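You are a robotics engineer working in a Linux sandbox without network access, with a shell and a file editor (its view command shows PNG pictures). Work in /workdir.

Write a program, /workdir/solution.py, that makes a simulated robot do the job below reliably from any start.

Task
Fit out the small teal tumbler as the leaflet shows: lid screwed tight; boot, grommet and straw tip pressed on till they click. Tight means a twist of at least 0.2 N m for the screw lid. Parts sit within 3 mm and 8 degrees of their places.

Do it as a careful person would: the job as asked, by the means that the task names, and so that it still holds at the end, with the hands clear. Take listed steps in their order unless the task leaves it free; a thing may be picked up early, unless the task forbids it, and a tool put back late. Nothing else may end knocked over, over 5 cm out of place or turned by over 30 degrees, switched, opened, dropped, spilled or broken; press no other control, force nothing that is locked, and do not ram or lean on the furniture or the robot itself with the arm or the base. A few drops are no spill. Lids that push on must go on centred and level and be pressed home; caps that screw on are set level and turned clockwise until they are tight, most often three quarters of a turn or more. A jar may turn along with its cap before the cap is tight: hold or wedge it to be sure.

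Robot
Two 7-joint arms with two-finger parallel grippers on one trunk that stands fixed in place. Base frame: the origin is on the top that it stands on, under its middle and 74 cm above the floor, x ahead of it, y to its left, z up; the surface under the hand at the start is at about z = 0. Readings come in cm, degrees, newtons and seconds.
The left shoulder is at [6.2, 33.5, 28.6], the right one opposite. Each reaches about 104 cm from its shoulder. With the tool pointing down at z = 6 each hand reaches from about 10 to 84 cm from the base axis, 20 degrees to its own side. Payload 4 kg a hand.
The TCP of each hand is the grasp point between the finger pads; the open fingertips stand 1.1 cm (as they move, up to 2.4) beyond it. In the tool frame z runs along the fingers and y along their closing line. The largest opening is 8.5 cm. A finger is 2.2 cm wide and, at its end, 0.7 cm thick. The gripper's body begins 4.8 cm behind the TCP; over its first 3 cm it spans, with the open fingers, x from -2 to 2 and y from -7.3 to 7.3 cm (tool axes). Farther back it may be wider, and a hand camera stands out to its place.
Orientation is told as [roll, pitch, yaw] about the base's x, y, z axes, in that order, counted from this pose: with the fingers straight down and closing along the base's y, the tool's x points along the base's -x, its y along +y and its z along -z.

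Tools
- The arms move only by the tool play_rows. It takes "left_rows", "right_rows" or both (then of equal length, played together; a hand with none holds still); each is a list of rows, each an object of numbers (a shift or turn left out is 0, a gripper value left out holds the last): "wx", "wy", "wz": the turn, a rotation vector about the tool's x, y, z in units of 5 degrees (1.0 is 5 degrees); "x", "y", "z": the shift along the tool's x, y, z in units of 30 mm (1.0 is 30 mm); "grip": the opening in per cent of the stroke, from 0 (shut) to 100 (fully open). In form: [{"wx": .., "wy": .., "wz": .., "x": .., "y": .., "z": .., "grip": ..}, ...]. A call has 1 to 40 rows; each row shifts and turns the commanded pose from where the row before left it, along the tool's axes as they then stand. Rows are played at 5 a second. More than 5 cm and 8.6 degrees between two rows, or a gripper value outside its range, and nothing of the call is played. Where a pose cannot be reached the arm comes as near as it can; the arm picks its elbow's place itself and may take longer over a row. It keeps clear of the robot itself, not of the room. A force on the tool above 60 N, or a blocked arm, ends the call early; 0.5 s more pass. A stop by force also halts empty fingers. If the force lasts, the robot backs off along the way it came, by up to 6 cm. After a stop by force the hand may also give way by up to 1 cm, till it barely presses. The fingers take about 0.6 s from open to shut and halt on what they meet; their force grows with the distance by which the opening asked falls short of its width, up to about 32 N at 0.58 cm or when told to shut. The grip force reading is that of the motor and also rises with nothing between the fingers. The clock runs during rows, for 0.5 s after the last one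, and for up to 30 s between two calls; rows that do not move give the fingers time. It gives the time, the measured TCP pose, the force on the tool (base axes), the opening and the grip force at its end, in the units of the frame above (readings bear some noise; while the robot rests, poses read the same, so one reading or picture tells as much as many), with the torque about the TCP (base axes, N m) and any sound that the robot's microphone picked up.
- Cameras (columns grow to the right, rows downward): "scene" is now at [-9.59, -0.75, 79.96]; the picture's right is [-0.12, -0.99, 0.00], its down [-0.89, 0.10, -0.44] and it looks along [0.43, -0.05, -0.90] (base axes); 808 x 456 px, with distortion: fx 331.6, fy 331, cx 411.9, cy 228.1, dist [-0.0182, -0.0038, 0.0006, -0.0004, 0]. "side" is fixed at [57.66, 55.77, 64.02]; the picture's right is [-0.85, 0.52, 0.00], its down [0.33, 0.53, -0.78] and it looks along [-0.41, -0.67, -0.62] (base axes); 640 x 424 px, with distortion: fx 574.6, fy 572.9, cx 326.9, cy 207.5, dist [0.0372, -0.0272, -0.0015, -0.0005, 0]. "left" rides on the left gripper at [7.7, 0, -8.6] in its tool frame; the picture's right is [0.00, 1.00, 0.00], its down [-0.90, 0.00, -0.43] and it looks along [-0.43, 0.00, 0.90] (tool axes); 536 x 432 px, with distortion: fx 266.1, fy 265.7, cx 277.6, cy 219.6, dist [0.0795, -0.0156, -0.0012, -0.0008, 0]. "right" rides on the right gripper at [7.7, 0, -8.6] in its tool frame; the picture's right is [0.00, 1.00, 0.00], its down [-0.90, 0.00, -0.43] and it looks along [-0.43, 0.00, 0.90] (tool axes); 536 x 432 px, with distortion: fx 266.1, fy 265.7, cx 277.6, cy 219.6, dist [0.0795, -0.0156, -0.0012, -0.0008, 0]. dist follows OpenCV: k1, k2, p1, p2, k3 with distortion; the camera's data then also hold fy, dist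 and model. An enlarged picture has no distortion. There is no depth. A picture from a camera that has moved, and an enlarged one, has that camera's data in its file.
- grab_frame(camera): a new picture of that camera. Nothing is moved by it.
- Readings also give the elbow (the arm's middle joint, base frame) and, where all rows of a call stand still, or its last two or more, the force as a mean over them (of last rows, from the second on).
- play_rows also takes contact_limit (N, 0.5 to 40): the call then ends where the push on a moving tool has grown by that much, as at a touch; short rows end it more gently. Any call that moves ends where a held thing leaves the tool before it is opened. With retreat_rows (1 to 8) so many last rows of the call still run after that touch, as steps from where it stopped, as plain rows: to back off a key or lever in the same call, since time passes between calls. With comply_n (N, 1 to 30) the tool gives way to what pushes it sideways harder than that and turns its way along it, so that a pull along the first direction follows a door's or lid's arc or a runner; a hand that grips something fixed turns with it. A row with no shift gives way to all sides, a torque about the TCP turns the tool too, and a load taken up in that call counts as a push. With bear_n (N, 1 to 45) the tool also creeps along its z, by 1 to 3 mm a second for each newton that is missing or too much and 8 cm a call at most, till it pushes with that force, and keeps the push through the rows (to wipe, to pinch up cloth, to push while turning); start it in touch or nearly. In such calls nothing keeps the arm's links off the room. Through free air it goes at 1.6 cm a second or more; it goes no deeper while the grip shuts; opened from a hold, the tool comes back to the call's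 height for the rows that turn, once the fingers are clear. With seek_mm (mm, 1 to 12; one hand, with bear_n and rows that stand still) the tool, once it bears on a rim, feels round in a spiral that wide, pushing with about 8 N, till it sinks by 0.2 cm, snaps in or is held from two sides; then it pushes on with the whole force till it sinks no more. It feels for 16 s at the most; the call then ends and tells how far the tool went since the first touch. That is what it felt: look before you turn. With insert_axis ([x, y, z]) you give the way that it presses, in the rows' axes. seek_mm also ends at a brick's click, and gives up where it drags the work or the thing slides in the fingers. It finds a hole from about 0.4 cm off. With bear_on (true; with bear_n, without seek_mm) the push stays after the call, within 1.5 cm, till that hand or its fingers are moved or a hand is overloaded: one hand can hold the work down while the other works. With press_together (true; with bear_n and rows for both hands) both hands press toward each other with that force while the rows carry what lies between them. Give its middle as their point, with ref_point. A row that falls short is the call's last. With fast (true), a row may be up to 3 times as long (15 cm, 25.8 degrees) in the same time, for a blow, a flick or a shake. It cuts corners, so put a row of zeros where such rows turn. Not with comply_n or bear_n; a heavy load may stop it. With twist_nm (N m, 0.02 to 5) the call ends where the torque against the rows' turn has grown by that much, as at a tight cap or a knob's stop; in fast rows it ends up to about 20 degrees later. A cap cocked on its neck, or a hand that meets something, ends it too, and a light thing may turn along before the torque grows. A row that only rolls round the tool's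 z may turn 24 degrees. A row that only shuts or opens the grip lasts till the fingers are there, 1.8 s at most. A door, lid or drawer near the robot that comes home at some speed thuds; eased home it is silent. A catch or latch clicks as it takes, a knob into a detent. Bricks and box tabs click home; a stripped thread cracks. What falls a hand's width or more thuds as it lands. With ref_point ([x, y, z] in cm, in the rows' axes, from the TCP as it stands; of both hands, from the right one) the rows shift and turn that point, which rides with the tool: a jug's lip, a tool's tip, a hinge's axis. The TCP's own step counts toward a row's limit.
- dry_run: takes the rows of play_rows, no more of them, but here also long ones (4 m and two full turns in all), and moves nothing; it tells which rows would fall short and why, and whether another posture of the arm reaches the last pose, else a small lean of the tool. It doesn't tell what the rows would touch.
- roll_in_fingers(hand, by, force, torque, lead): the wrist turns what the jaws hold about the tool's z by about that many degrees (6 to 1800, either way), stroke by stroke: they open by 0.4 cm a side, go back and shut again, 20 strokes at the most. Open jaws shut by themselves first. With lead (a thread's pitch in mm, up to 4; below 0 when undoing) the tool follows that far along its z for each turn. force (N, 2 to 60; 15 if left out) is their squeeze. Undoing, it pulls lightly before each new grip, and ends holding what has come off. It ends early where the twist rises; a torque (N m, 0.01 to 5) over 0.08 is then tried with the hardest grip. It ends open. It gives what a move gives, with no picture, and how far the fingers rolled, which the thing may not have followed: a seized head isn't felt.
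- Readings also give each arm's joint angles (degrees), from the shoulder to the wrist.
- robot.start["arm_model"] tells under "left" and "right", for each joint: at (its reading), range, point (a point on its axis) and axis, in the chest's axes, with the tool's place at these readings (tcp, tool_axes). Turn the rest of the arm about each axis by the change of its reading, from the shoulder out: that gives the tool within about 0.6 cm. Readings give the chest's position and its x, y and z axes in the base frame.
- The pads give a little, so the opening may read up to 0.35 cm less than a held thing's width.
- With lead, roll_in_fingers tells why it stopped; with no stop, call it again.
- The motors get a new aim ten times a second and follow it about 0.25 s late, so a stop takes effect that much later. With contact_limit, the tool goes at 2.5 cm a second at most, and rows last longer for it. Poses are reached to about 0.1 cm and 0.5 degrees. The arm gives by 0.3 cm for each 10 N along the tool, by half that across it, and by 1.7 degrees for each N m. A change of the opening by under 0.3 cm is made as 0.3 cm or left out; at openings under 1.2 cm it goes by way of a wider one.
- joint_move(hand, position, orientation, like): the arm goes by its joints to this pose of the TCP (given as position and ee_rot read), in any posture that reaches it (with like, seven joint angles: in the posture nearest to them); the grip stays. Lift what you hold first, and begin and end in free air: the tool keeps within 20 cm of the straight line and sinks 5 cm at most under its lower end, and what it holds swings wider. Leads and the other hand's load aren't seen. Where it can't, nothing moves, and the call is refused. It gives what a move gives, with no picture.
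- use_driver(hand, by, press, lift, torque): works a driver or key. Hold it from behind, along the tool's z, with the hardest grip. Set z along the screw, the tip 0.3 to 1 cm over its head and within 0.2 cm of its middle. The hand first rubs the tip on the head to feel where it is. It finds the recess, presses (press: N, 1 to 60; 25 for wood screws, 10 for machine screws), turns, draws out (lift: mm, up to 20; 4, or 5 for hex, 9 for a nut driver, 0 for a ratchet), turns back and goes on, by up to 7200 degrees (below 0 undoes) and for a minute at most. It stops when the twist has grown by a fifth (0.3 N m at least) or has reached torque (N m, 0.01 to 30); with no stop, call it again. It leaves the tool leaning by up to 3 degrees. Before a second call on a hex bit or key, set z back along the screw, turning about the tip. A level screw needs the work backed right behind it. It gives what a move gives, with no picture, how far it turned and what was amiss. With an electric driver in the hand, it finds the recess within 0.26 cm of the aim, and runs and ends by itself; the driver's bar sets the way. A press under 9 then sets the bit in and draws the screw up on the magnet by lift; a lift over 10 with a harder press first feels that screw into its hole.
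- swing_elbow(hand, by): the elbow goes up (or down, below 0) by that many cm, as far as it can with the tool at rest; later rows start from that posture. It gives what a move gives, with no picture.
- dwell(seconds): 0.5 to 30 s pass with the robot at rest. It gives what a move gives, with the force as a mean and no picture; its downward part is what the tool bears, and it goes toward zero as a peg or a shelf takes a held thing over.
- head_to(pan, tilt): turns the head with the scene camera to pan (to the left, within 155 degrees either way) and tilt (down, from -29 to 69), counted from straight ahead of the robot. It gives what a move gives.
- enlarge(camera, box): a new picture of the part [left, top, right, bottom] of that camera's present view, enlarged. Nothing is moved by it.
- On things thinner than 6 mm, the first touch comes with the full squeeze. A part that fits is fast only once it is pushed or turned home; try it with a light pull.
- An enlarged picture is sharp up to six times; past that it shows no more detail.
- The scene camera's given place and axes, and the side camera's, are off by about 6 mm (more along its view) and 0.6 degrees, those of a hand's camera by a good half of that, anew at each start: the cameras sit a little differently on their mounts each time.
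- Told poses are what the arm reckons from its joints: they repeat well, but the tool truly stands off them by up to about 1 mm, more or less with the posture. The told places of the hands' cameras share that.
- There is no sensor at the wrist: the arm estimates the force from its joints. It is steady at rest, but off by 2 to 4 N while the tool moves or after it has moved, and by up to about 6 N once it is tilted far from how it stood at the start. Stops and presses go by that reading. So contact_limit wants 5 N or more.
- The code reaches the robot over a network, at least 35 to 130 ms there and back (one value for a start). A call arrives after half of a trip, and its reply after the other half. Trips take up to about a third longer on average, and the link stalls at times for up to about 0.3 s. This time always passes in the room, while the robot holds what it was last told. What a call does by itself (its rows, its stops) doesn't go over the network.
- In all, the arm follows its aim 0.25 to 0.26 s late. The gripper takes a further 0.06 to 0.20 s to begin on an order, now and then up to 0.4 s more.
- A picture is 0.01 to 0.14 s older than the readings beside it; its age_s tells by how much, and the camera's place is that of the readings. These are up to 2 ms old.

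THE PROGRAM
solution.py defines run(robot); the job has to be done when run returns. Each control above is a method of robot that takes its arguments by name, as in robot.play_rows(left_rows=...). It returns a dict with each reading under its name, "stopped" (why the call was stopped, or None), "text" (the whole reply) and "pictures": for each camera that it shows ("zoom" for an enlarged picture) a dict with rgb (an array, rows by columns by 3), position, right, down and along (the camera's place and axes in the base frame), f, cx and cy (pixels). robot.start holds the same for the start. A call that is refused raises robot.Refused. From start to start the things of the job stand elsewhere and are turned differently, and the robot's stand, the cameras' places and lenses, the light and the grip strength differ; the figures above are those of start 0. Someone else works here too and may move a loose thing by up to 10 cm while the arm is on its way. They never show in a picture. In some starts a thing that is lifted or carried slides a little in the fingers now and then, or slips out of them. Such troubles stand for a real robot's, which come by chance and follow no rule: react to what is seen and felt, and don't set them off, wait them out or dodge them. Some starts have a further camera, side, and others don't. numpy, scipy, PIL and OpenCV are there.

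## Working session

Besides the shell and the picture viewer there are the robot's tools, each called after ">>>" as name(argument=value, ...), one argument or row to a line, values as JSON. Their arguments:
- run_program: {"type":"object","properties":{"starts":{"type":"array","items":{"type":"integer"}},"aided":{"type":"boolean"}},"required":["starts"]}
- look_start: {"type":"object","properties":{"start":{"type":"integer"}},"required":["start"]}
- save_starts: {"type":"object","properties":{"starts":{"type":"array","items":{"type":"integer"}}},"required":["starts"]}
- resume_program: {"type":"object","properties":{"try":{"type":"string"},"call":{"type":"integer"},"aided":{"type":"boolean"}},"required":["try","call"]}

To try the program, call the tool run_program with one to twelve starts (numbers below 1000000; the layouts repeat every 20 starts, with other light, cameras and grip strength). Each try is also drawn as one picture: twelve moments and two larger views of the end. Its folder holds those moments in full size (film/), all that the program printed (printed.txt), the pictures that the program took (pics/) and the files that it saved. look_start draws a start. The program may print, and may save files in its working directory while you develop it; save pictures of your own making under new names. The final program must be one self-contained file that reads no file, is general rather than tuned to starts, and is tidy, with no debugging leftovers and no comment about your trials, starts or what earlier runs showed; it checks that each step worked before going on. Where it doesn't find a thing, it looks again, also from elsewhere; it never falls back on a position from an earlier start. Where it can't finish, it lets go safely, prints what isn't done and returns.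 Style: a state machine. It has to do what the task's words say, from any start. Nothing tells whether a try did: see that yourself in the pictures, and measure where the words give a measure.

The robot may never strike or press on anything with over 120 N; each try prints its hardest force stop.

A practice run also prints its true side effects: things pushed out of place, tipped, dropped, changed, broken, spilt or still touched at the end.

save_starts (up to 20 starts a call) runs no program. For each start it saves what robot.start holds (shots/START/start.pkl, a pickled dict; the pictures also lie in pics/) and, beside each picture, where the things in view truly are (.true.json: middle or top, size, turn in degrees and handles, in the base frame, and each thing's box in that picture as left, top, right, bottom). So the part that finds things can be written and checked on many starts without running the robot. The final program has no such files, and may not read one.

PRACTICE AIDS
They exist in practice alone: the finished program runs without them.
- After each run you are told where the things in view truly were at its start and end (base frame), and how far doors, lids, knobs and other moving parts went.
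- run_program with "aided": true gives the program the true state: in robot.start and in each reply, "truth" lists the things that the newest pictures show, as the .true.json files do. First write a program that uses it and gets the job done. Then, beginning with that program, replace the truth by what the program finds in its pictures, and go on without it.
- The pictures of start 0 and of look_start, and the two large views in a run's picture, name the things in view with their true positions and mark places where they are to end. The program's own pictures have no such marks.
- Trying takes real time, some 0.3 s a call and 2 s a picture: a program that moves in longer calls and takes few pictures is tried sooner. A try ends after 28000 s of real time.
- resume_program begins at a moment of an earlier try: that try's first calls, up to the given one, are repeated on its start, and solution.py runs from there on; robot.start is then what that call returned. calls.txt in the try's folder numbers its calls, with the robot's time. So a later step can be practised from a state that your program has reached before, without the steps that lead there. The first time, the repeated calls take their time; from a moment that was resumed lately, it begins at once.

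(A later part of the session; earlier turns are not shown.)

```bash
cd /workdir; cat src/00_head.py src/42_things.py src/60_plans.py
```

```text
"""Fits out the teal tumbler as its leaflet shows."""
import contextlib
import copy
import enum
import functools
import itertools
import warnings
from types import SimpleNamespace

import cv2
import numpy as np
from numpy.linalg import inv, norm
from scipy.sparse.csgraph import dijkstra
from scipy.spatial import cKDTree
from scipy.spatial.transform import Rotation


class Trouble(Exception):
    """A step went wrong and has to be begun anew."""


SETBACKS = (Trouble, ValueError)        # the latter where a search or a plan has nothing to choose from


# --------------------------------------------------------------------------- the things of the job

BOARD_TOP = 1.8


class Thing:
    """Something to look for, in a frame whose z points up when it stands as it should.

    colour is that of the first body. rests lists the ways it may lie, as (tilt, roll). It looks the
    same after a turn of period degrees about z; None means that it is round."""

    def __init__(self, name, colour, bodies, solids, rests=((0, 0),), period=None, stand=None):
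        self.name, self.colour, self.bodies, self.shell = name, colour, bodies, solids
        self.rests, self.period = rests, period
        self.stand = stand              # its height when it sits in its holder on a board
        self.hull = np.concatenate([body.outline(eye, 0.3)[:, :3] for body in bodies for eye in 99 * np.eye(3)])
        self.centre = (self.hull.min(0) + self.hull.max(0)) / 2
        self.radius = norm(self.hull - self.centre, axis=1).max()
        self.skin = bodies[0].skin(self.radius / 12 if colour == 'dark' else min(self.radius / 6, 0.4))
        self.pose = None

    def middle(self, pose=None):
        return carry(self.pose if pose is None else pose, self.centre[None])[0]

    def heights(self, pose):
        return carry(pose, self.hull)[:, 2]

    def solids(self):
        return moved(self.shell, self.pose)

    def figure(self):
        return moved(self.bodies, self.pose)

    def attitudes(self, rests, step=14.):
        """Its orientations in those rests, turned every way about the vertical."""
        for tilt, roll in rests:
            sweep = 360 * abs(np.sin(np.radians(tilt))) if self.period is None else 360
            span = self.period if self.period and tilt % 180 == 0 else 360
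            for heading in np.linspace(0, span, max(1, round(sweep * span / 360 / step)), endpoint=False):
                yield turn('z', heading) @ turn('y', tilt) @ turn('z', roll)


def figures(things):
    return [body for thing in things for body in thing.figure()]


class Grasp:
    """Ways to take a part across its axis.

    The fingertips go reach cm past the axis point at the given height, or past a point that lies ahead
    of it along the pads, or aside from it along the closing line. The tool comes down the axis, or leans
    by one of the tilts about its closing line. With the tilts among fits, it can put the part in its place.
    From a grasp that flattens the part, the other hand cannot take it over."""

    def __init__(self, width, height, reach, tilts, fits=(), spins=range(0, 360, 15), ahead=0., aside=0.,
                 margin=1.6, cost=0., flattens=False):
        self.width, self.opening = width, min(width + margin, STROKE)
        self.by_wall, self.flattens = aside > 0, flattens
        choices = spins, sorted({sign * tilt for tilt in tilts for sign in (1, -1)}), sorted({-ahead, 0., ahead})
        spin_angle, tilt, ahead = (values.ravel() for values in np.meshgrid(*choices))
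        self.tools = (turn('z', spin_angle) @ shift(0, aside, height) @ turn('y', tilt) @ HANG
                      @ shift(ahead, 0, reach - fingertip(width)))
        self.fits = np.isin(np.abs(tilt), fits)
        self.costs = cost + self.fits * (tilt / 25) ** 2 + 3 * np.abs(ahead)


class Part(Thing):
    """A thing that goes onto the tumbler, with its origin at the height seat."""

    def __init__(self, *description, seat, grasps, click=None, slant=0., reversible=False, soft=False, **more):
        super().__init__(*description, **more)
        self.seat, self.grasps = seat, grasps
        self.click = click              # for a push fit: the radius at which to press on its top
        self.slant = slant              # at which it is hooked over the neck
        self.reversible = reversible    # may it go on either way up?
        self.soft = soft                # does it squash in the grip?
        self.top = self.hull[:, 2].max()
        self.flip = shift(z=self.top) @ turn('x', 180)
        self.foot = np.zeros(3)         # the point of the table under its lower end, when last known
        self.fitted = False
        self.troubles = 0
        self.balls = np.concatenate([cover(solid) for solid in self.shell])

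    def mark(self, pose):
        self.foot = pose[:3, 3] * (1, 1, 0)

    def core(self, pose):
        """The middle of its main body."""
        return (pose @ self.shell[0].pose)[:3, 3]

    def ways_up(self):
        """The changes of its frame that leave it looking the same and fit to go on."""
        return [np.eye(4)] + [self.flip] * self.reversible

    def in_holder(self):
        level = self.stand and abs(self.pose[2, 2]) > 0.98
        return bool(level) and abs(self.middle()[2] - self.centre[2] - self.stand) < 0.4


def cover(solid):
    """Balls that roughly fill a cylinder."""
    radius, half = solid.half
    size = min(radius, half)
    ring = spin(np.tile([radius - size, 0.], (10, 1)), np.arange(10) * np.pi / 5)[:10 if radius > half else 1]
    levels = np.linspace(size - half, half - size, int((half - size) / size * 1.5) + 1 + (half > size))
    centres = carry(solid.pose, np.concatenate([ring + level * UP for level in levels]))
    return np.column_stack([centres, np.full(len(centres), size)])


def lying(*tilts):
    return [(tilt, 0) for tilt in tilts]


def make_parts():
    """The parts in the leaflet's order."""
    across_ring = (-30, -15, 0, 15, 30, 150, 165, 180, 195, 210)
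    across_petals = range(0, 360, 60)
    flange = functools.partial(Grasp, 2.1, flattens=True)
    petal = Lathe((0, .09), (.47, .09), (.62, .24), (.62, .86), (.47, 1.01), (0, 1.01))
    petals = [petal.moved(turn('z', angle) @ shift(1.32)) for angle in across_petals]
    hub = Lathe((.57, 0), (.84, 0), (.9, .06), (.9, 1.04), (.84, 1.1), (.57, 1.1), (.45, .98), (.45, .12))
    return [
        Part('boot', 'purple',
             [Lathe((0, 0), (3.15, 0), (3.27, .12), (3.27, 2.55), (3.07, 2.55), (2.95, 2.43), (2.95, .4), (0, .4))],
             [rod(3.25, 0, 2.6)], rests=lying(0, 180, 25, 90), seat=0., soft=True,
             grasps=[Grasp(6.4, 1.5, .6, (0, 20, 180), fits=(0, 20)), Grasp(6.4, 1.3, .6, (90,), cost=1)]),
        Part('tumbler', 'teal',
             [Lathe((0, 0), (2.7, 0), (2.9, .2), (2.9, 10.6), (0, 10.6)),
              Lathe((2.25, 10.6), (2.56, 10.6), (2.56, 12.58), (2.44, 12.7), (2.25, 12.7))],
             [rod(2.88, 0, 10.7), rod(2.58, 10.7, 12.7)], rests=lying(90, 0, 180), seat=.4, click=2.2,
             grasps=[Grasp(5.15, 11.7, .8, (0,), fits=(0,), margin=2.2), Grasp(5.7, 1.2, .8, (180,), margin=2.)]
             + [Grasp(5.7, height, reach, (70, 90, 110), cost=abs(height - 6) / 2 + (1 - reach))
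                for height in (3, 4.5, 6, 7.5) for reach in (1., .5)]),
        Part('handle', 'purple',
             [Lathe((2.74, 0), (3.12, 0), (3.12, .68), (2.64, .68), (2.64, .1))]
             + tube(.39, (3.1, 0, .34), (4.8, 0, .34), (5.47, 0, -.3), (5.47, 0, -4.15), (4.69, 0, -5.75)),
             [rod(3.12, 0, .65), rod(.4, -5.9, .7, 5.4), rod(.7, -.05, .7, 4.1)],
             rests=[(180, 0), (-37, 0), (90, 60), (90, -60)], period=360, stand=8.6, seat=11.1, slant=8.,
             grasps=[Grasp(6.2, .33, .65, (0, 20, 40, 160, 180), fits=(0, 20), spins=across_ring, margin=1.5),
                     Grasp(6.2, .33, .15, range(0, 181, 15), margin=1.3, cost=1),
                     Grasp(.7, .33, .15, (0, 20, 40, 140, 160, 180), aside=2.8, cost=4)]),
        Part('seal', 'white',
             [Lathe((1.79, 0), (2., 0), (2.15, .15), (2.15, .62), (2.59, .62), (2.59, .85), (1.79, .85))],
             [rod(2.58, 0, .85)], rests=lying(0, 180, 25, 155), stand=2.52, seat=12.5,
             grasps=[Grasp(1.1, .6, .22, (0, 15, 30), fits=(0, 15), aside=2., margin=1.4),
                     Grasp(1.1, .45, .25, (150, 165, 180), aside=2., margin=1.4)]),
        Part('lid', 'purple',
             [Lathe((2.62, 0), (2.98, 0), (2.98, 1.78), (2.86, 1.9), (.81, 1.9), (.71, 1.8), (.71, 1.5), (2.62, 1.5))],
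             [rod(2.95, 0, 1.9)], rests=lying(0, 30, 180, 150, 90), seat=11.9,
             grasps=[Grasp(5.85, 1.1, .5, (0, 15, 30, 60, 90, 120, 150, 180), fits=(0, 15, 30)),
                     Grasp(5.85, 1.3, .2, (0, 15, 30), fits=(0, 15, 30), cost=1)]),
        Part('grommet', 'white',
             [Lathe((.43, 0), (.54, 0), (.64, .1), (.64, .61), (1.1, .61), (1.1, 1.43), (1., 1.53), (.63, 1.53),
                    (.43, 1.33))],
             [rod(1.08, .6, 1.53), rod(.63, 0, .6)], rests=lying(0, 51, 180, 90, 130), stand=1.2, seat=13.2,
             click=.85, soft=True,
             grasps=[flange(1.1, .35, (0, 15), fits=(0, 15), ahead=.45, margin=1.4),
                     flange(1.1, .1, (0, 15, 30), fits=(0, 15, 30), ahead=.45, margin=1.2, cost=2.5),
                     Grasp(1.25, .3, .25, (150, 165, 180), ahead=.4, margin=1.4),
                     flange(1.05, .35, range(45, 181, 15), ahead=.55, margin=1.2, cost=1)]),
        Part('straw', 'pink',
             [Lathe((.29, 0), (.33, 0), (.4, .07), (.4, 17.73), (.33, 17.8), (.29, 17.8))],
             [rod(.4, 0, 17.8)], rests=lying(90, 78), stand=.2, seat=1.2,
             grasps=[Grasp(.8, 16.3, .9, (0,), fits=(0,), margin=1.8), Grasp(.8, 1.5, .9, (180,), margin=1.8)]
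             + [Grasp(.8, height, .25, (70, 90, 110), cost=abs(height - 11) / 6)
                for height in (1.3, 3, 5, 8, 11, 13, 16.5)]),
        Part('daisy', 'white',
             petals + [hub],
             [rod(1.85, 0, 1.1)], rests=[(0, 0), (25, 0), (25, 30), (50, 30), (90, 30)], period=60, stand=2.6,
             seat=14.7, reversible=True, soft=True,
             grasps=[Grasp(3.5, .55, .6, (0, 20), fits=(0, 20), spins=across_petals),
                     Grasp(3.5, .55, .35, (0, 20, 45, 90), fits=(0, 20), spins=across_petals, cost=.7),
                     Grasp(3.5, .55, .2, (20, 35, 50), fits=(20, 35), spins=across_petals, ahead=.6, cost=2)]),
        Part('tip', 'yellow',
             [Lathe((.42, 0), (.65, 0), (.65, 1.), (.52, 2.62), (.27, 2.62), (.27, 1.), (.42, 1.))],
             [rod(.65, 0, 2.62)], rests=lying(0, 90, 180), stand=2.6, seat=18., click=0., soft=True,
             grasps=[Grasp(1.27, 1.3, .5, (0, 20), fits=(0, 20)),
                     Grasp(1.2, 1.8, .25, (0,), fits=(0,), cost=1),
                     Grasp(1.3, .1, .45, (90,)), Grasp(1.3, .5, .3, (120, 135, 160, 180)),
                     Grasp(1.25, 1.2, .3, range(45, 136, 15), ahead=.6, margin=1.2, cost=2)]),
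    ]


def make_fixtures():
    """The things that stay where they are: two boards, the handle's post and the leaflet."""
    boards = [Thing('board', 'dark', [Block(width / 2, 11., BOARD_TOP / 2).moved(shift(z=BOARD_TOP / 2))],
                    [Solid(shift(z=BOARD_TOP / 2), (width / 2, 11., BOARD_TOP / 2))], period=180)
              for width in (19., 18.)]
    post = Thing('post', 'wood', [drum(2.9, 0, 6.8), drum(2.3, 6.8, 7.3)], [rod(2.9, 0, 7.3)])
    sheet = turn('y', 32.) @ shift(z=15.5)
    leaflet = Thing('leaflet', 'white', [Block(14.85, 21., .1).moved(sheet @ shift(z=.8) @ turn('y', -90))],
                    [Solid(sheet @ shift(5.), (5., 21., 15.5))], period=360)
    return boards, post, leaflet


# --------------------------------------------------------------------------- planning

SPINS = np.arange(0., 360., 15.)
HANDLE_HEADING = 235.       # toward the robot, where it keeps out of a steadying hand's way
HOVER = 4.5                 # the height from which a part is lined up
REGRIP_COST = 12.           # of putting a part down to take it anew
SWEEP = 6.                  # by which a part is pushed out of a corner
STROKE_ANGLE = 240.         # of one turn of the wrist on the lid


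def tightness(gap, least, wanted):
    """A cost that grows as a gap shrinks from wanted to least, and forbids less."""
    return np.where(gap < least, np.inf, 3 * np.maximum(0, (wanted - gap) / (wanted - least)) ** 2)


def best_way(arm, runs, costs, solids, travel=1 / 300):
    """The cheapest of some runs of tool poses: its index, first joints and cost."""
    index = np.flatnonzero(np.isfinite(costs))
    if not len(index):
        return None, None, np.inf
    joints, cost = arm.postures(runs[index], solids)
    cost = cost + costs[index] + travel * np.abs(joints - arm.joints).max(1)
    best = np.argmin(cost)
    return index[best], joints[best], cost[best]


def best_arm(arms, runs, costs, solids, purpose, **options):
    """The arm that does best with one of the runs, that run's index and its first joints."""
    ways = [(arm, *best_way(arm, runs, costs, solids, **options)) for arm in arms]
    arm, index, joints, cost = min(ways, key=lambda way: way[3])
    if not np.isfinite(cost):
        raise Trouble(f'no hand can {purpose}')
    return arm, index, joints


def plan_look(room, arms, point, heights, part=None):
    """The arm, joints and tool pose for a look down on a point, with the part in plain view."""
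    solids = room.solids()
    leans = np.concatenate([np.eye(4)[None], turn('z', SPINS[::3]) @ turn('y', 25)])
    tools = shift(*point) @ pairs(pairs(leans, shift(z=heights)), turn('z', SPINS[::2])) @ HANG
    costs = tightness(gap_to_solids(place_balls(tools, hand_balls(STROKE)), solids + room.trunk()), 1.5, 4.)
    costs += between(tools[:, :3, 2], -UP) / 15 + norm(tools[:, :3, 3] - point, axis=1) / 4
    if part:
        marks = carry(part.pose, part.hull[::len(part.hull) // 25])
        sights = (tools @ arms[0].mount)[:, None, :3, 3] - marks
        along = np.linspace(0.03, 0.9, 24)[:, None, None]
        rays = marks + along[..., None] * sights
        hidden = sum(np.any(solid.distance(rays) < along, 0) for solid in room.solids([part]) + room.trunk()
                     if solid.distance(point) < 18) > 0
        plain = in_sight(carry(inv(tools), marks).reshape(-1, 3), arms[0].mount[:3, 3], finger_blocks(STROKE))
        costs += 12 * (hidden | ~plain.reshape(sights.shape[:2])).mean(1)
        if part.name == 'straw' and part is not room.placed:        # seen end-on, it shows neither height nor lean
            costs += 6 * np.maximum(0, 1 - np.abs(wrap(between(sights.mean(1), part.pose[:3, 2]), 180.)) / 30)
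    arm, index, joints = best_arm(arms, tools[:, None], costs, solids, 'look there')
    return arm, joints, tools[index]


def headings(room, part):
    """The turns about the vertical at which the part may go on, and their costs."""
    if part.name == 'handle':
        return SPINS, (wrap(SPINS - HANDLE_HEADING) / 45) ** 2
    if part.name == 'daisy':
        return azimuth(room.named['handle'].pose[:3, 0]) + SPINS[::4], np.zeros(6)
    return SPINS, np.zeros(len(SPINS))


def socket(room, part):
    """The pose of the part's place, and the height above it at which the part enters."""
    if part.name == 'boot':
        return shift(*room.free_spot(4.5, [part])), 0.5
    place = shift(*room.named['boot'].pose[:3, 3]) @ shift(z=part.seat)
    return place, max(other.heights(other.pose).max() for other in room.fitted()) - place[2, 3]


def plan_place(room, arm, part, grasp, hold, place, entry):
    """How an arm that holds the part so can put it on: hovering pose, joints and cost."""
    solids = room.solids(room.fitted() + [part])
    spins, costs = headings(room, part)
    seated = place @ turn('z', spins)
    runs = shift(z=[entry + HOVER, 0.]) @ (seated @ inv(hold))[:, None]
    gap = gap_to_solids(place_balls(runs, hand_balls(grasp.opening)), solids + room.trunk()).min(1)
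    if part.name == 'handle':
        gap = np.minimum(gap, gap_to_solids(place_balls(seated, part.balls), solids))
    if part.click is not None:          # the pads must not land before it is in
        cup = [solid for other in room.fitted() for solid in other.solids()]
        costs = costs + tightness(gap_to_solids(place_balls(runs[:, 1], hand_balls(grasp.width)), cup), -0.13, 0.1)
    index, joints, cost = best_way(arm, runs, costs + tightness(gap, 0.3, 2.), solids)
    return (None, None, cost) if index is None else (runs[index, 0], joints, cost)


def ways_to_take(room, arms, part):
    """Every free way to take the part where it lies, cheapest first."""
    neighbours = room.stack() if room.placed else [part]
    cup = [solid for other in room.stack() if other is not part for solid in other.solids()]
    if part.name == 'handle' and part.in_holder():
        neighbours.append(room.post)
    solids = room.solids(neighbours)
    near = [solid for solid in solids + room.trunk() if solid.distance(part.middle()) < 40]
    surface = np.column_stack([part.hull, np.zeros(len(part.hull))])[::len(part.hull) // 150 + 1]
    ways = []
    for pose in (part.pose @ flip for flip in part.ways_up()):
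        for grasp in part.grasps:
            lean = between((pose @ grasp.tools)[:, :3, 2], -UP)
            index = np.flatnonzero(lean < 62)
            if not len(index):
                continue
            grips, wide = grasp.tools[index], hand_balls(grasp.opening)
            back = fingertip(grasp.opening) + 1.5 - carry(inv(grips), surface[:, :3])[..., 2].min(1)
            runs = (pose @ grips)[:, None] @ shift(z=-np.outer(back, [1, .5, .2, 0]))
            gap = np.minimum(gap_to_solids(place_balls(runs, wide), near).min(1),
                             gap_to_solids(place_balls(runs[:, -1], hand_balls(grasp.width)), near))
            costs = grasp.costs[index] + 6 * ~grasp.fits[index] + (lean[index] / 30) ** 2 + tightness(gap, 0.05, 1.)
            if cup:
                wanted = 0.1 if room.placed else 1.5
                costs += 8 * np.maximum(0, wanted - gap_to_solids(place_balls(runs, wide), cup).min(1))
            costs[gap_to_balls(place_balls(grips, wide), surface) < 0.1] = np.inf
            free = np.flatnonzero(np.isfinite(costs))
            for arm in arms if len(free) else ():
                joints, cost = arm.postures(runs[free][:, ::3], solids)
                cost = cost + costs[free] + np.abs(joints - arm.joints).max(1) / 300
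                ways += [SimpleNamespace(arm=arm, grasp=grasp, pose=pose, grip=grips[k], fits=grasp.fits[index[k]],
                                         start=runs[k, 0], joints=q, cost=c)
                         for k, q, c in zip(free, joints, cost) if c < 40]
    return sorted(ways, key=lambda way: way.cost)


def plan_pick(room, arms, part, doubts):
    """The best way to take the part so that it can go on, at once or by a change of hands.

    doubts lists the ways that have failed."""
    place, entry = socket(room, part)
    best, least = None, np.inf
    for way in ways_to_take(room, arms, part)[:120]:
        if way.cost >= least - 0.3:
            break
        hold = inv(way.grip)
        cost = way.cost + 3 * sum(norm(way.start - other.start) < 1.5 for other in doubts)
        if way.fits:
            cost += min(plan_place(room, way.arm, part, way.grasp, hold, place, entry)[2], REGRIP_COST + 6)
        elif best is None or best.fits or cost + 1 < best.cost:
            takes = ways_to_take_over(room, way.arm, part, way.grasp, hold)
            cost += min([take.cost for take in takes] + [REGRIP_COST])
        else:
            continue
        if cost < least:
            best, least = way, cost
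    return best


def plan_sweep(room, arms, part):
    """How shut fingertips can sweep the part to a freer place: the arm, its joints and the tool's poses."""
    solids, middle, hull = room.solids([part]), part.middle(), carry(part.pose, part.hull)
    ways = (turn('z', azimuth(part.pose[:3, 2]) + SPINS[::2]) @ shift(1.))[:, :3, 3]
    ends = middle * (1, 1, 0) + SWEEP * ways
    costs = room.crowding(ends, part.radius + 3, [part]) + norm(ends - room.middle(), axis=1) / 10
    for share in (0.3, 0.6, 1.):
        swept = shift(*(share * SWEEP * ways + 0.3 * UP).T) @ part.pose
        costs[gap_to_solids(place_balls(swept, part.balls), solids) < 0] = np.inf
    tools = pairs(pairs(turn('z', SPINS[::3]), turn('y', [0., 20., 40.])), turn('z', SPINS[::3])) @ HANG
    balls = place_balls(tools, hand_balls(0.))
    tools = shift(z=hull[:, 2].min() + 0.2 - np.min(balls[..., 2] - balls[..., 3], 1)) @ tools
    tools[:, :2, 3] = middle[:2] - fingertip(0.) * tools[:, :2, 2]
    runs = []
    for way in ways:
        behind = np.min((hull - middle) @ way) - 1.8
        path = np.outer(behind + (SWEEP + 1) * np.array([0, 0, .5, 1, 1]), way) + np.outer([3, 0, 0, 0, 3], UP)
        runs.append(shift(*path.T) @ tools[:, None])
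    runs = np.concatenate(runs)
    costs = np.repeat(costs, len(tools)) + between(runs[:, 0, :3, 2], -UP) / 15
    costs += tightness(gap_to_solids(place_balls(runs, hand_balls(0.)), solids + room.trunk()).min(1), 0.05, 1.)
    arm, index, joints = best_arm(arms, runs, costs, solids, 'get at it')
    return arm, joints, runs[index]


def ways_to_take_over(room, giver, part, held_by, hold):
    """The grasps by which the other hand can take the part from the giver and put it on."""
    place, entry = socket(room, part)
    hands = [place_balls(inv(hold), hand_balls(opening)) for opening in (held_by.width, held_by.opening)]
    ways = []
    for flip in () if held_by.flattens else part.ways_up():
        for grasp in (grasp for grasp in part.grasps if grasp.fits.any()):
            grips = grasp.tools[grasp.fits]
            runs = (flip @ grips)[:, None] @ shift(z=[-3., -1.5, 0.])
            shut = place_balls(flip @ grips, hand_balls(grasp.width))
            gap = np.min([gap_to_balls(place_balls(runs, hand_balls(grasp.opening)), hands[0]).min(1),
                          gap_to_balls(shut, hands[0]), gap_to_balls(shut, hands[1])], 0)
            costs = grasp.costs[grasp.fits] + tightness(gap, 0.05, 0.8)
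            ways += [SimpleNamespace(grasp=grasp, flip=flip, grip=grip, cost=cost)
                     for grip, cost in zip(grips, costs) if np.isfinite(cost)]
    ways = sorted(ways, key=lambda way: way.cost)[:12]
    for way in ways:
        way.cost += plan_place(room, giver.other, part, way.grasp, inv(way.grip), place, entry)[2]
    return sorted((way for way in ways if np.isfinite(way.cost)), key=lambda way: way.cost)


def plan_meeting(room, giver, standoff):
    """Where two hands can meet over the table, and how the second one takes the part."""
    taker, part, solids = giver.other, giver.part, room.solids()
    chance = np.random.default_rng(2)
    poses = shift(*chance.uniform((27, -12, 14), (40, 12, 32), (5000, 3)).T)
    poses[:, :3, :3] = Rotation.from_quat(chance.normal(size=(5000, 4))).as_matrix()
    poses = poses @ shift(*-part.centre)
    plans = []
    for way in ways_to_take_over(room, giver, part, giver.grasp, giver.hold)[:6]:
        runs = {giver: poses[:, None] @ inv(giver.hold) @ shift(z=[0., -6.]),
                taker: poses[:, None] @ way.flip @ way.grip @ shift(z=[-standoff, 0.])}
        likely = np.flatnonzero(np.all([(run[:, 0, 2, 2] < 0.2) & (run[:, 0, 1, 2] * SIDES[arm.side] < 0.1)
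                                        for arm, run in runs.items()], 0))
        cost = way.cost + poses[likely, 2, 3] / 15 + between(runs[taker][likely, 0, :3, 2], -UP) / 60
        joints = {}
        for arm, run in runs.items():
            joints[arm], more = arm.postures(run[likely], solids)
            cost = cost + more + np.abs(joints[arm] - arm.joints).max(1) / 300
        for k in np.argsort(cost)[:20]:
            hands = [place_balls(runs[giver][likely[k]], giver.tool_balls()),
                     place_balls(runs[taker][likely[k]], hand_balls(STROKE))]
            links = [link_balls(arm.side, joints[arm][k]) for arm in runs]
            gap = min(*(gap_to_solids(hand, solids + room.trunk()).min() for hand in hands),
                      gap_to_balls(*links) - 2, *(gap_to_balls(hands[i], links[1 - i]).min() - 2 for i in (0, 1)))
            plans.append(SimpleNamespace(way=way, cost=cost[k] + tightness(gap, 2., 5.),
                                         poses={arm: runs[arm][likely[k], 0] for arm in runs},
                                         joints={arm: joints[arm][k] for arm in runs}))
    plan = min(plans, key=lambda plan: plan.cost, default=None)
    return plan if plan and np.isfinite(plan.cost) else None


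def plan_lay(room, arm):
    """How the held part can be put down at a free place, as upright as it will rest: joints and tool poses."""
    part, solids = arm.part, room.solids()
    tools = pairs(turn('z', SPINS), turn('y', np.arange(-60., 61., 6.))) @ HANG
    held = carry(tools @ arm.hold, part.hull[::len(part.hull) // 300 + 1])
    hands = place_balls(tools, hand_balls(arm.grasp.opening))
    bottom = held[..., 2].min(1)
    lowest = np.minimum(bottom, np.min(hands[..., 2] - hands[..., 3], 1) - 0.15)
    tilt = between((tools @ arm.hold)[:, :3, 2], UP)
    unrest = np.min([np.abs(tilt - abs(rest)) for rest, _ in part.rests], 0)
    costs = 6 * (bottom - lowest) + unrest / 5 + tilt / 20 + between(tools[:, :3, 2], -UP) / 40
    spot = room.free_spot(min(part.radius, 6.) + 5, [], (30., 10. * SIDES[arm.side]))
    tools = shift(*(spot - np.column_stack([held[..., :2].mean(1), lowest])).T) @ tools
    runs = shift(z=[4., -0.2]) @ tools[:, None]
    gap = gap_to_solids(place_balls(shift(z=2.) @ tools, arm.tool_balls()), solids + room.trunk())
    index, joints, _ = best_way(arm, runs, costs + tightness(gap, 0.5, 2.), solids)
    if index is None:
        raise Trouble('there is no place to put it down')
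    return joints, runs[index]


def lid_grips(room, sweep):
    """Runs of tool poses that come down on the lid and turn it clockwise, and their gaps."""
    lid = room.named['lid']
    grips = shift(*lid.pose[:3, 3]) @ turn('z', SPINS) @ shift(z=0.6 + fingertip(lid.grasps[0].width)) @ HANG
    runs = grips[:, None] @ np.concatenate([shift(z=[-3.5]), turn('z', np.linspace(0, sweep, int(sweep / 40) + 2))])
    solids = room.solids(room.fitted() + [lid]) + room.trunk()
    return runs, gap_to_solids(place_balls(runs, hand_balls(lid.grasps[0].opening)), solids).min(1)


def plan_turn(room, arms, sweep):
    """The arm, joints and tool pose from which the lid can be turned that far."""
    runs, gap = lid_grips(room, sweep)
    arm, index, joints = best_arm(arms, runs, tightness(gap, 0.5, 2.), room.solids(room.fitted()), 'turn it')
    return arm, joints, runs[index, 0]


def plan_tightening(room, arms, sweep):
    """One hand round the tumbler's body and the other on its lid, clear of each other."""
    lid, handle = room.named['lid'], room.named['handle']
    solids = room.solids(room.fitted() + [lid])
    clasps = pairs(shift(z=[5.5, 7., 8.5]), turn('z', np.arange(-110., 111., 10.)))
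    clasps = pairs(clasps, turn('y', [55., 62., 70., 80.]))
    clasps = shift(*room.named['boot'].pose[:3, 3]) @ pairs(clasps, turn('z', [0., 180.])) @ HANG @ shift(z=-0.9)
    clasps = clasps[:, None] @ shift(z=[-7., -3.5, 0.])
    hands = place_balls(clasps, hand_balls(7.8))
    costs = tightness(gap_to_solids(hands, solids + room.trunk() + handle.solids()[1:]).min(1), 0.6, 2.5)
    costs += tightness(gap_to_solids(hands[:, -1], [solid for part in (room.named['boot'], handle, lid)
                                                    for solid in part.solids()]), 0.3, 1.)
    free = np.flatnonzero(np.isfinite(costs))
    twists, gap = lid_grips(room, sweep)
    turning = place_balls(twists, hand_balls(lid.grasps[0].opening))
    plans = []
    for holder in arms if len(free) else ():
        joints, cost = holder.postures(clasps[free], solids)
        twist_joints, twist_cost = holder.other.postures(twists, solids)
        links = link_balls(holder.other.side, twist_joints)
        for k in np.argsort(cost + costs[free])[:25]:
            body = np.concatenate([hands[free[k], -1], link_balls(holder.side, joints[k])])
            between_arms = np.minimum(gap_to_balls(turning, body).min(1), gap_to_balls(links, body) - 2)
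            total = cost[k] + costs[free[k]] + twist_cost + tightness(gap, 0.5, 2.) + tightness(between_arms, 0.8, 3.)
            j = np.argmin(total)
            plans.append(SimpleNamespace(holder=holder, clasp=clasps[free[k]], clasp_joints=joints[k],
                                         twist=twists[j], twist_joints=twist_joints[j], cost=total[j]))
    plan = min(plans, key=lambda plan: plan.cost, default=None)
    return plan if plan and np.isfinite(plan.cost) else None
```

```bash
cd /workdir; sed -n 262,321p src/46_room.py; sed -n 1,48p src/50_arm.py; cat dev/harness.py; cat dev/scatter.py; cat w/lint.py
```

```text
                           for part in group]
                for part, fit in allot(choices):
                    self.note(part, self.settled(part, with_bow(part, fit)))
        for part in parts:
            part.pose = last_seen[part] if part.pose is None else part.pose

    def settled(self, part, fit):
        """The pose, along the fit's line of sight, in which the part best rests on something."""
        middle = part.middle(fit.pose)
        pose, sight = levelled(fit.pose, middle, 6.), middle - fit.views[0].eye
        off, on_end = self.off_boards(middle), abs(pose[2, 2]) > 0.999
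        levels = {BOARD_TOP: off < 1.5, 0.: off > -min(part.radius, 1.5)}
        if on_end and part.stand:
            levels = {**(levels if (0, 0) in part.rests else {}), part.stand: off < 0}
        choices = [(fit.merit - 0.08, fit.pose)]
        for level in (level for level, possible in levels.items() if possible):
            guess = shift(*sight * (level - part.heights(pose).min()) / sight[2]) @ pose
            rested = refit(part, guess, fit.views, at_rest(pose, .15), fit.screens, 500)
            choices.append((rested.merit + 0.08 * (level == part.stand), rested.pose))
        return max(choices, key=lambda choice: choice[0])[1]

    def note(self, part, pose):
        """Keeps a loose part's pose, and the holder that it shows to be there."""
        if part.name == 'straw':        # its ends look alike
            pose = min(pose, pose @ part.flip, key=lambda pose: norm(pose[:3, 3] - part.foot))
        if part.period is None:
            pose = frame(pose[:3, 3], pose[:3, 2], (1e-3, 0, 1))
        part.pose = pose
        if part.in_holder() and BOARD_TOP < part.stand < 4:
            radius, rise = (2., 0.8) if part.name == 'seal' else (1., 1.2)
            self.holders[part] = rod(radius, 0, part.stand + rise, *pose[:2, 3])


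def in_range(points, _):
    """Which points lie where furniture may stand."""
    return (points[:, 0] > 8) & (points[:, 0] < 80) & (np.abs(points[:, 1]) < 52)


def over(point, holder):
    return norm(point[:2] - holder.pose[:2, 3]) < 1.3


def levelled(pose, pivot, limit=4.):
    """The pose, set exactly on end or on its side if it nearly is."""
    error = wrap(between(pose[:3, 2], UP), 90.)
    correction = np.radians(error) * unit(np.cross(pose[:3, 2], UP)) * (abs(error) < limit)
    return nudge(np.r_[pivot, correction]) @ shift(*-pivot) @ pose


def at_rest(pose, play):
    """The slack of a fit whose thing rests at the pose's height."""
    tilt = 0.03 if abs(wrap(between(pose[:3, 2], UP), 90.)) < 0.5 else 2.
    return play, play, 0.01, tilt, tilt, 2.


def upright(pose, height):
    """The level pose at that height that is nearest to the given one."""
    return shift(*pose[:2, 3], height) @ turn('z', azimuth(pose[:3, 0]))


# --------------------------------------------------------------------------- moving

class Link:
    """The robot, with its newest readings."""

    def __init__(self, robot):
        self.robot = robot
        self.readings = dict(robot.start)
        self.clicks = 0

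    def call(self, control, **arguments):
        try:
            reply = getattr(self.robot, control)(**arguments)
        except self.robot.Refused as refusal:
            raise Trouble(f'{control} was refused: {refusal}') from None
        self.readings.update(reply)
        self.clicks += any('heard' in line and ('snap' in line or 'click' in line)
                           for line in reply['text'].splitlines())
        return reply


class Camera:
    """One of the robot's cameras, with its colour cast and the error of its mount."""

    def __init__(self, link, name):
        self.link, self.name = link, name
        picture = link.call('grab_frame', camera=name)['pictures'][name]
        self.focal, self.middle = picture['f'], np.array([picture['cx'], picture['cy']])
        self.size = np.array(np.shape(picture['rgb'])[1::-1]) - 1
        self.cast = colour_cast(picture['rgb'])
        self.first_place = told_camera(picture)
        self.error = np.eye(4)

    def look(self, place, points, zoom, screens=()):
        """A view that holds the points, enlarged by zoom at most, from the camera's present place."""
        local = carry(inv(place), np.asarray(points, float))
        pixels = np.clip(self.middle + self.focal * local[:, :2] / np.maximum(local[:, 2:], 1.), 0, self.size)
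        low, high = pixels.min(0), pixels.max(0)
        span = self.size * np.clip(np.max((high - low) / self.size), 1 / zoom, 1)
        corner = np.clip((low + high - span) / 2, 0, self.size - span)
        box = [int(value) for value in (*corner, *corner + span)]
        picture = self.link.call('enlarge', camera=self.name, box=box)['pictures']['zoom']
        return View(picture, told_camera(picture) @ self.error, self.cast, screens)


def around(points, margin):
    """The points with a margin on every side."""
    return (np.reshape(points, (-1, 1, 3)) + margin * np.r_[np.eye(3), -np.eye(3)]).reshape(-1, 3)


# ======================================================================= dev harness
import time as _time, traceback as _tb, sys as _sys, pickle as _pk, zlib as _z
np.set_printoptions(precision=2, suppress=True, linewidth=220)
_LOG = open('log.txt', 'w'); _T = {}; _J = []; _N = [0]; _LAST = {}
_NAME = dict(boot='silicone boot', tumbler='small teal tumbler', handle='ring handle', seal='seal ring', lid='screw lid', grommet='straw grommet', straw='drinking straw', daisy='daisy topper', tip='straw tip')
def _log(*a): print(*a, file=_LOG, flush=True)
_print = print
def print(*a, **k):
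    if k: return _print(*a, **k)
    _log('!!', *a); _print(f'[{_N[0]}]', *a)
def _tr():
    names = dict.fromkeys([_NAME[_J[0].part.name], 'small teal tumbler'])
    return ' '.join(f"T{_T[n]['centre']}/{_T[n]['tilt']}" for n in names if n in _T and _T[n]['n'] == _N[0])
_RESUME = None; _STOP = None
def _table(job): return [job, job.link, job.room, *job.arms, *job.room.fixtures, *job.room.parts]
def _snap(job, name):
    objs = _table(job); ids = {id(o): k for k, o in enumerate(objs)}
    ids.update({id(g): ('g', i, k) for i, p in enumerate(job.room.parts) for k, g in enumerate(p.grasps)})
    class P(_pk.Pickler):
        def persistent_id(self, o):
            if isinstance(o, type) and globals().get(o.__name__) is o and o is not SimpleNamespace: return ('c', o.__name__)
            if isinstance(o, State): return ('s', o.name)
            return ids.get(id(o))
    def dyn(o):
        if isinstance(o, Thing): return {k: v for k, v in vars(o).items() if k in ('pose', 'fitted', 'foot')}
        if o is job.link: return dict(clicks=o.clicks, readings={k: v for k, v in o.readings.items() if k != 'pictures'})
        return {k: v for k, v in vars(o).items() if not (o is job.room and k in ('parts', 'named', 'boards', 'post', 'leaflet', 'fixtures'))}
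    with open(f'state_{_N[0]:04d}_{name}.pkl', 'wb') as f: P(f).dump((_N[0], [dyn(o) for o in objs]))
def _restore(job, blob):
    import io; objs = _table(job)
    class U(_pk.Unpickler):
        def persistent_load(self, k):
            if isinstance(k, int): return objs[k]
            return globals()[k[1]] if k[0] == 'c' else State[k[1]] if k[0] == 's' else job.room.parts[k[1]].grasps[min(k[2], len(job.room.parts[k[1]].grasps) - 1)]
    _N[0], ds = U(io.BytesIO(blob)).load()
    for o, d in zip(objs, ds): vars(o).update(d)
_call = Link.call
def _c(self, control, **kw):
    try: r = _call(self, control, **kw)
    except Trouble: _log('   REFUSED', control, {k: np.round(v, 1).tolist() if k in ('position', 'orientation', 'like') else v for k, v in kw.items()}, [a.joints for a in _J[0].arms]); raise
    _N[0] += 1; _LAST['r'] = r
    for t in r.get('truth') or []:
        o = _T.get(t['name'])
        if o and t['name'] in _NAME.values() and norm(np.subtract(o['centre'], t['centre'])) > 1 and _J[0].part.name not in [k for k, v in _NAME.items() if v == t['name']]:
            _log('   MOVED', t['name'], o['centre'], t['centre'], t['tilt'])
        _T[t['name']] = dict(t, n=_N[0])
    h = kw.get('hand') or ('left' if 'left_rows' in kw else 'right' if 'right_rows' in kw else None)
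    ex = [l for l in r['text'].split('\n') if l and not l.startswith(('time', 'left_', 'right_', 'chest', 'head pan', 'left joints', 'right joints', 'stopped'))]
    if h:
        o = {k: v for k, v in kw.items() if 'rows' not in k and k not in ('hand', 'position', 'orientation', 'like')}
        rows = kw.get(h + '_rows'); g = f"grip{rows[0]['grip']*.085:.1f}" if rows and 'grip' in rows[0] else f'n{len(rows)}' if rows else 'joint'
        _log(f"  {_N[0]} {h[0]} {g} t={r['time']} p={r[h+'_position']} r={r[h+'_ee_rot']} F={r[h+'_force']} Mz={r[h+'_moment'][2]} w={r[h+'_opening']} {_tr()} {o or ''} {r['stopped'] or ''}", *ex)
    else: _log(f"  {_N[0]} {control} {kw.get('camera','')} {kw.get('box','')}")
    return r
Link.call = _c
def _err(part, pose):
    t = _T.get(_NAME[part.name])
    if not t or pose is None: return f'{part.name}: ' + ('none' if pose is None else f'{part.middle(pose)} tilt {between(pose[:3,2],UP):.0f}')
    return f"{part.name} at {part.middle(pose)} err {part.middle(pose)-t['centre']} tilt {between(pose[:3,2],UP):.1f}/{t['tilt']} age {_N[0]-t['n']}"
_pol = Fit.polish; _FITS = []
def _p(self):
    _pol(self); f = _sys._getframe(1); name = f.f_code.co_name
    if name == 'refit': f = f.f_back; name = f.f_code.co_name + ':' + _sys._getframe(1).f_locals['thing'].name
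    if not name.startswith(('<list', '<genexpr>:x', 'find', 'see_handle', 'aim_bow')): _log(f'     fit {name} score {self.score:.2f} shown {self.shown:.2f} step {self.step[:3]} {np.degrees(self.step[3:])}'); _draw(self, name)
    return self
Fit.polish = _p
def _draw(fit, name):
    for v in fit.views:
        if not hasattr(v, 'im'): v.im = v.rgb.astype(np.uint8)[..., ::-1].copy(); v.k = 0
        P, px, _, w = v.outline(fit.bodies_in(v), 5 / v.scale(fit.axes[:3, 3])); s = v.shows(P, fit.screens)
        for q in px[s]: cv2.circle(v.im, (int(round(q[0])), int(round(q[1]))), 1, ((0, 0, 255), (0, 255, 0), (255, 80, 0), (0, 220, 255))[v.k % 4], -1)
        v.k += 1; cv2.imwrite(f'fit_{v.n:04d}.jpg', v.im)
_look = Camera.look
def _l(self, *a, **k):
    v = _look(self, *a, **k); v.n = _N[0]
    _pk.dump(dict(camera=v.camera, cast=self.cast, f=v.focal, middle=v.middle, truth=dict(_T), fitted=[p.name for p in _J[0].room.fitted()], rgb=None, tools={a.side: (a.pose, a.opening, a.hold if a.part else None) for a in _J[0].arms},
                  poses={t.name + str(i) * (t.name == 'board'): t.pose for i, t in enumerate(_J[0].room.fixtures + _J[0].room.parts)}), open(f'view_{v.n:04d}.pkl', 'wb'))
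    return v
Camera.look = _l
_lf = Room.look_for
def _f(self, part, views, *a, **k):
    f = _lf(self, part, views, *a, **k); _log('     look_for', f'{f.merit:.2f} ' + _err(part, f.pose) if f else part.name + ' nothing')
    if f: _draw(f, '')
    return f
Room.look_for = _f
def _wrap(name):
    f = getattr(Job, name)
    def g(self, *a):
        if _STOP and eval(_STOP): return State.END
        t = _time.process_time(); _log(f'== {name} {self.part.name} [{_N[0]}]')
        if not a: _snap(self, name)
        try: return f(self, *a)
        finally:
            arm = self.arm; _log(f'   after {name} cpu {_time.process_time()-t:.1f}:', _err(self.part, arm.pose @ arm.hold if arm.part else self.part.pose))
    setattr(Job, name, g)
for _s in State:
    if _s is not State.END: _wrap(_s.name.lower())
_sp = Job.see_place
def _spl(self, *a):
    _sp(self, *a); arm = self.arm; top = self.room.fitted()[-1]
    _log('     held', _err(self.part, arm.pose @ arm.hold), '| top', _err(top, top.pose))
Job.see_place = _spl
_cm = Job.complain
def _cmp(self, t):
    if isinstance(t, ValueError): _log(_tb.format_exc())
    _cm(self, t)
Job.complain = _cmp
_lc = Room.look_on_cup
def _loc(self, part, view):
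    p = _lc(self, part, view); _log('     look_on_cup', _err(part, p)); return p
Room.look_on_cup = _loc
def run(robot):
    job = Job(robot); _J.append(job)
    if _RESUME: _restore(job, _z.decompress(__import__('base64').b64decode(_RESUME)))
    try: job.run()
    except Exception: _log(_tb.format_exc()); _print(_tb.format_exc()[-600:])
    _print(f'cpu {_time.process_time():.0f}')
_so = allot
def allot(choices):
    r = _so(choices)
    for part, f in r: _log('     survey', f'{f.merit:.2f} ' + _err(part, f.pose)); _draw(f, '')
    return r

# ---- dev only: a part is dropped at an awkward place
import random as _rd
_R = _rd.Random(); _LEFT = set(_R.sample(_CHOICE, _COUNT))
_lu = Job.line_up
def _lu2(self):
    arm = self.arm
    if self.part.name in _LEFT:
        _LEFT.discard(self.part.name); back = arm.joints; arm.other.rest()
        for _ in range(60):
            spot = np.array([_R.uniform(*_XR), _R.uniform(*_YR), 0.])
            if min(s.distance(spot + UP) for s in self.room.trunk() + self.room.solids()) < 1.5 and self.room.off_boards(spot) > 0: continue
            try:
                _, q, tool = plan_look(self.room, [arm], spot, (9. + 12 * (self.part.top > 10) + 5 * (self.part.name == "handle"),)); arm.route(q)
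            except SETBACKS: continue
            arm.travel(q, tool); print('FORCED DROP', self.part.name, arm.pose[:3, 3])
            arm.grip(arm.opening + 2.5); arm.grip(0); arm.travel(back)
            raise Trouble('forced')
    return _lu(self)
Job.line_up = _lu2
import ast,collections,re
src=open('/workdir/solution.py').read(); t=ast.parse(src)
loads=collections.Counter()
for n in ast.walk(t):
    if isinstance(n,ast.Name) and isinstance(n.ctx,ast.Load): loads[n.id]+=1
    if isinstance(n,ast.Attribute) and isinstance(n.ctx,ast.Load): loads[n.attr]+=1
states=set(re.search(r"enum.Enum\('State', (.*?)\)",src,re.S)[1].replace("'",' ').lower().split())
for n in ast.walk(t):
    if isinstance(n,(ast.FunctionDef,ast.ClassDef)) and not loads[n.name] and n.name not in states and not n.name.startswith('__'): print('unused def',n.name,n.lineno)
    if isinstance(n,ast.Attribute) and isinstance(n.ctx,ast.Store) and not loads[n.attr]: print('unused attr',n.attr,n.lineno)
    if isinstance(n,(ast.Import,ast.ImportFrom)):
        for a in n.names:
            if not loads[a.asname or a.name]: print('unused import',a.name)
    if isinstance(n,ast.FunctionDef):
        used={m.id for m in ast.walk(n) if isinstance(m,ast.Name) and isinstance(m.ctx,ast.Load)}
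        for a in n.args.args+n.args.kwonlyargs:
            if a.arg not in used and a.arg not in('self','_'): print('unused arg',n.name,a.arg,n.lineno)
        for m in ast.walk(n):
            if isinstance(m,ast.Name) and isinstance(m.ctx,ast.Store) and m.id not in used and m.id!='_': print('unused local',n.name,m.id,m.lineno)
for n in t.body:
    if isinstance(n,ast.Assign):
        for m in ast.walk(n):
            if isinstance(m,ast.Name) and isinstance(m.ctx,ast.Store) and not loads[m.id]: print('unused const',m.id)
for i,l in enumerate(src.splitlines(),1):
    if len(l)>120 or l!=l.rstrip(): print('line',i,len(l),l[:60])
```

```bash
cd /workdir; ls runs | tail -14; for s in 561 572 560 567; do d=$(ls -d runs/054*$s* | head -1); echo "== $d"; cat $d/printed.txt | head -50; done
```

```text
052_start548
052_start551
052_start555
053_start555
054_start560
054_start561
054_start563
054_start565
054_start566
054_start567
054_start569
054_start570
054_start572
054_start574
== runs/054_start561
[257] FORCED DROP grommet [ 24.9  -33.3    8.14]
[261] grommet: forced
[329] FORCED DROP straw [ 25.75 -30.89  21.01]
[333] straw: forced
[352] straw: it is not where it was seen
[447] straw: the straw is nowhere to be seen
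[466] straw: it is not seen in its place
[484] straw: it is not seen in its place
[498] straw: it lies elsewhere
[511] straw: the fingers missed the straw
[528] straw: it is not where it was seen
[548] straw: it lies elsewhere
[572] straw: the left arm was stopped: stopped (left hand): the held thing left the tool; the commanded pose is now the measured one
[651] straw: it catches on the way in
[665] straw: it catches on the way in
[681] straw: it catches on the way in
[696] straw: it catches on the way in
[765] FORCED DROP tip [15.46 14.05  8.13]
[769] tip: forced
[872] The tumbler is fitted out.
cpu 653
== runs/054_start572
[72] tumbler: it catches on the way in
[109] handle: the left hand fell short: stopped in row 7 (left hand): the held thing left the tool; the commanded pose is now the measured one
[181] seal: the right arm was stopped: stopped (right hand): the held thing left the tool; the commanded pose is now the measured one
[215] seal: it slipped out of the fingers
[234] seal: it is not where it was seen
[260] seal: it has moved
[281] seal: it lies elsewhere
[417] lid: it is not seen in its place
[436] FORCED DROP grommet [ 20.66 -41.23   8.19]
[441] grommet: forced
[655] The tumbler is fitted out.
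cpu 374
== runs/054_start560
[139] seal: the right arm was stopped: stopped (right hand): the held thing left the tool; the commanded pose is now the measured one
[194] lid: it has moved
[410] FORCED DROP daisy [28.63 12.7   8.98]
[414] daisy: forced
[435] daisy: it is not where it was seen
[536] daisy: the daisy is nowhere to be seen
[555] daisy: it is not seen in its place
[569] daisy: it is not seen in its place
[587] daisy: it is not where it was seen
[644] daisy: the daisy is not seen in the fingers
[666] daisy: it is not seen in its place
[675] daisy: it is not seen in its place
[807] FORCED DROP tip [  0.69 -11.66   8.97]
[811] tip: forced
[831] tip: it is not where it was seen
[857] tip: it is not where it was seen
[954] The tumbler is fitted out.
cpu 1294
== runs/054_start567
[46] tumbler: it has moved
[126] handle: the right arm was stopped: stopped (right hand): the held thing left the tool; the commanded pose is now the measured one
[246] FORCED DROP lid [21.34 28.76  8.13]
[251] lid: forced
[469] FORCED DROP daisy [ 10.66 -20.56   8.19]
[473] daisy: forced
[509] daisy: the daisy is not seen in the fingers
[537] daisy: it is not seen in its place
[543] daisy: it is not seen in its place
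[662] The tumbler is fitted out.
cpu 300
```

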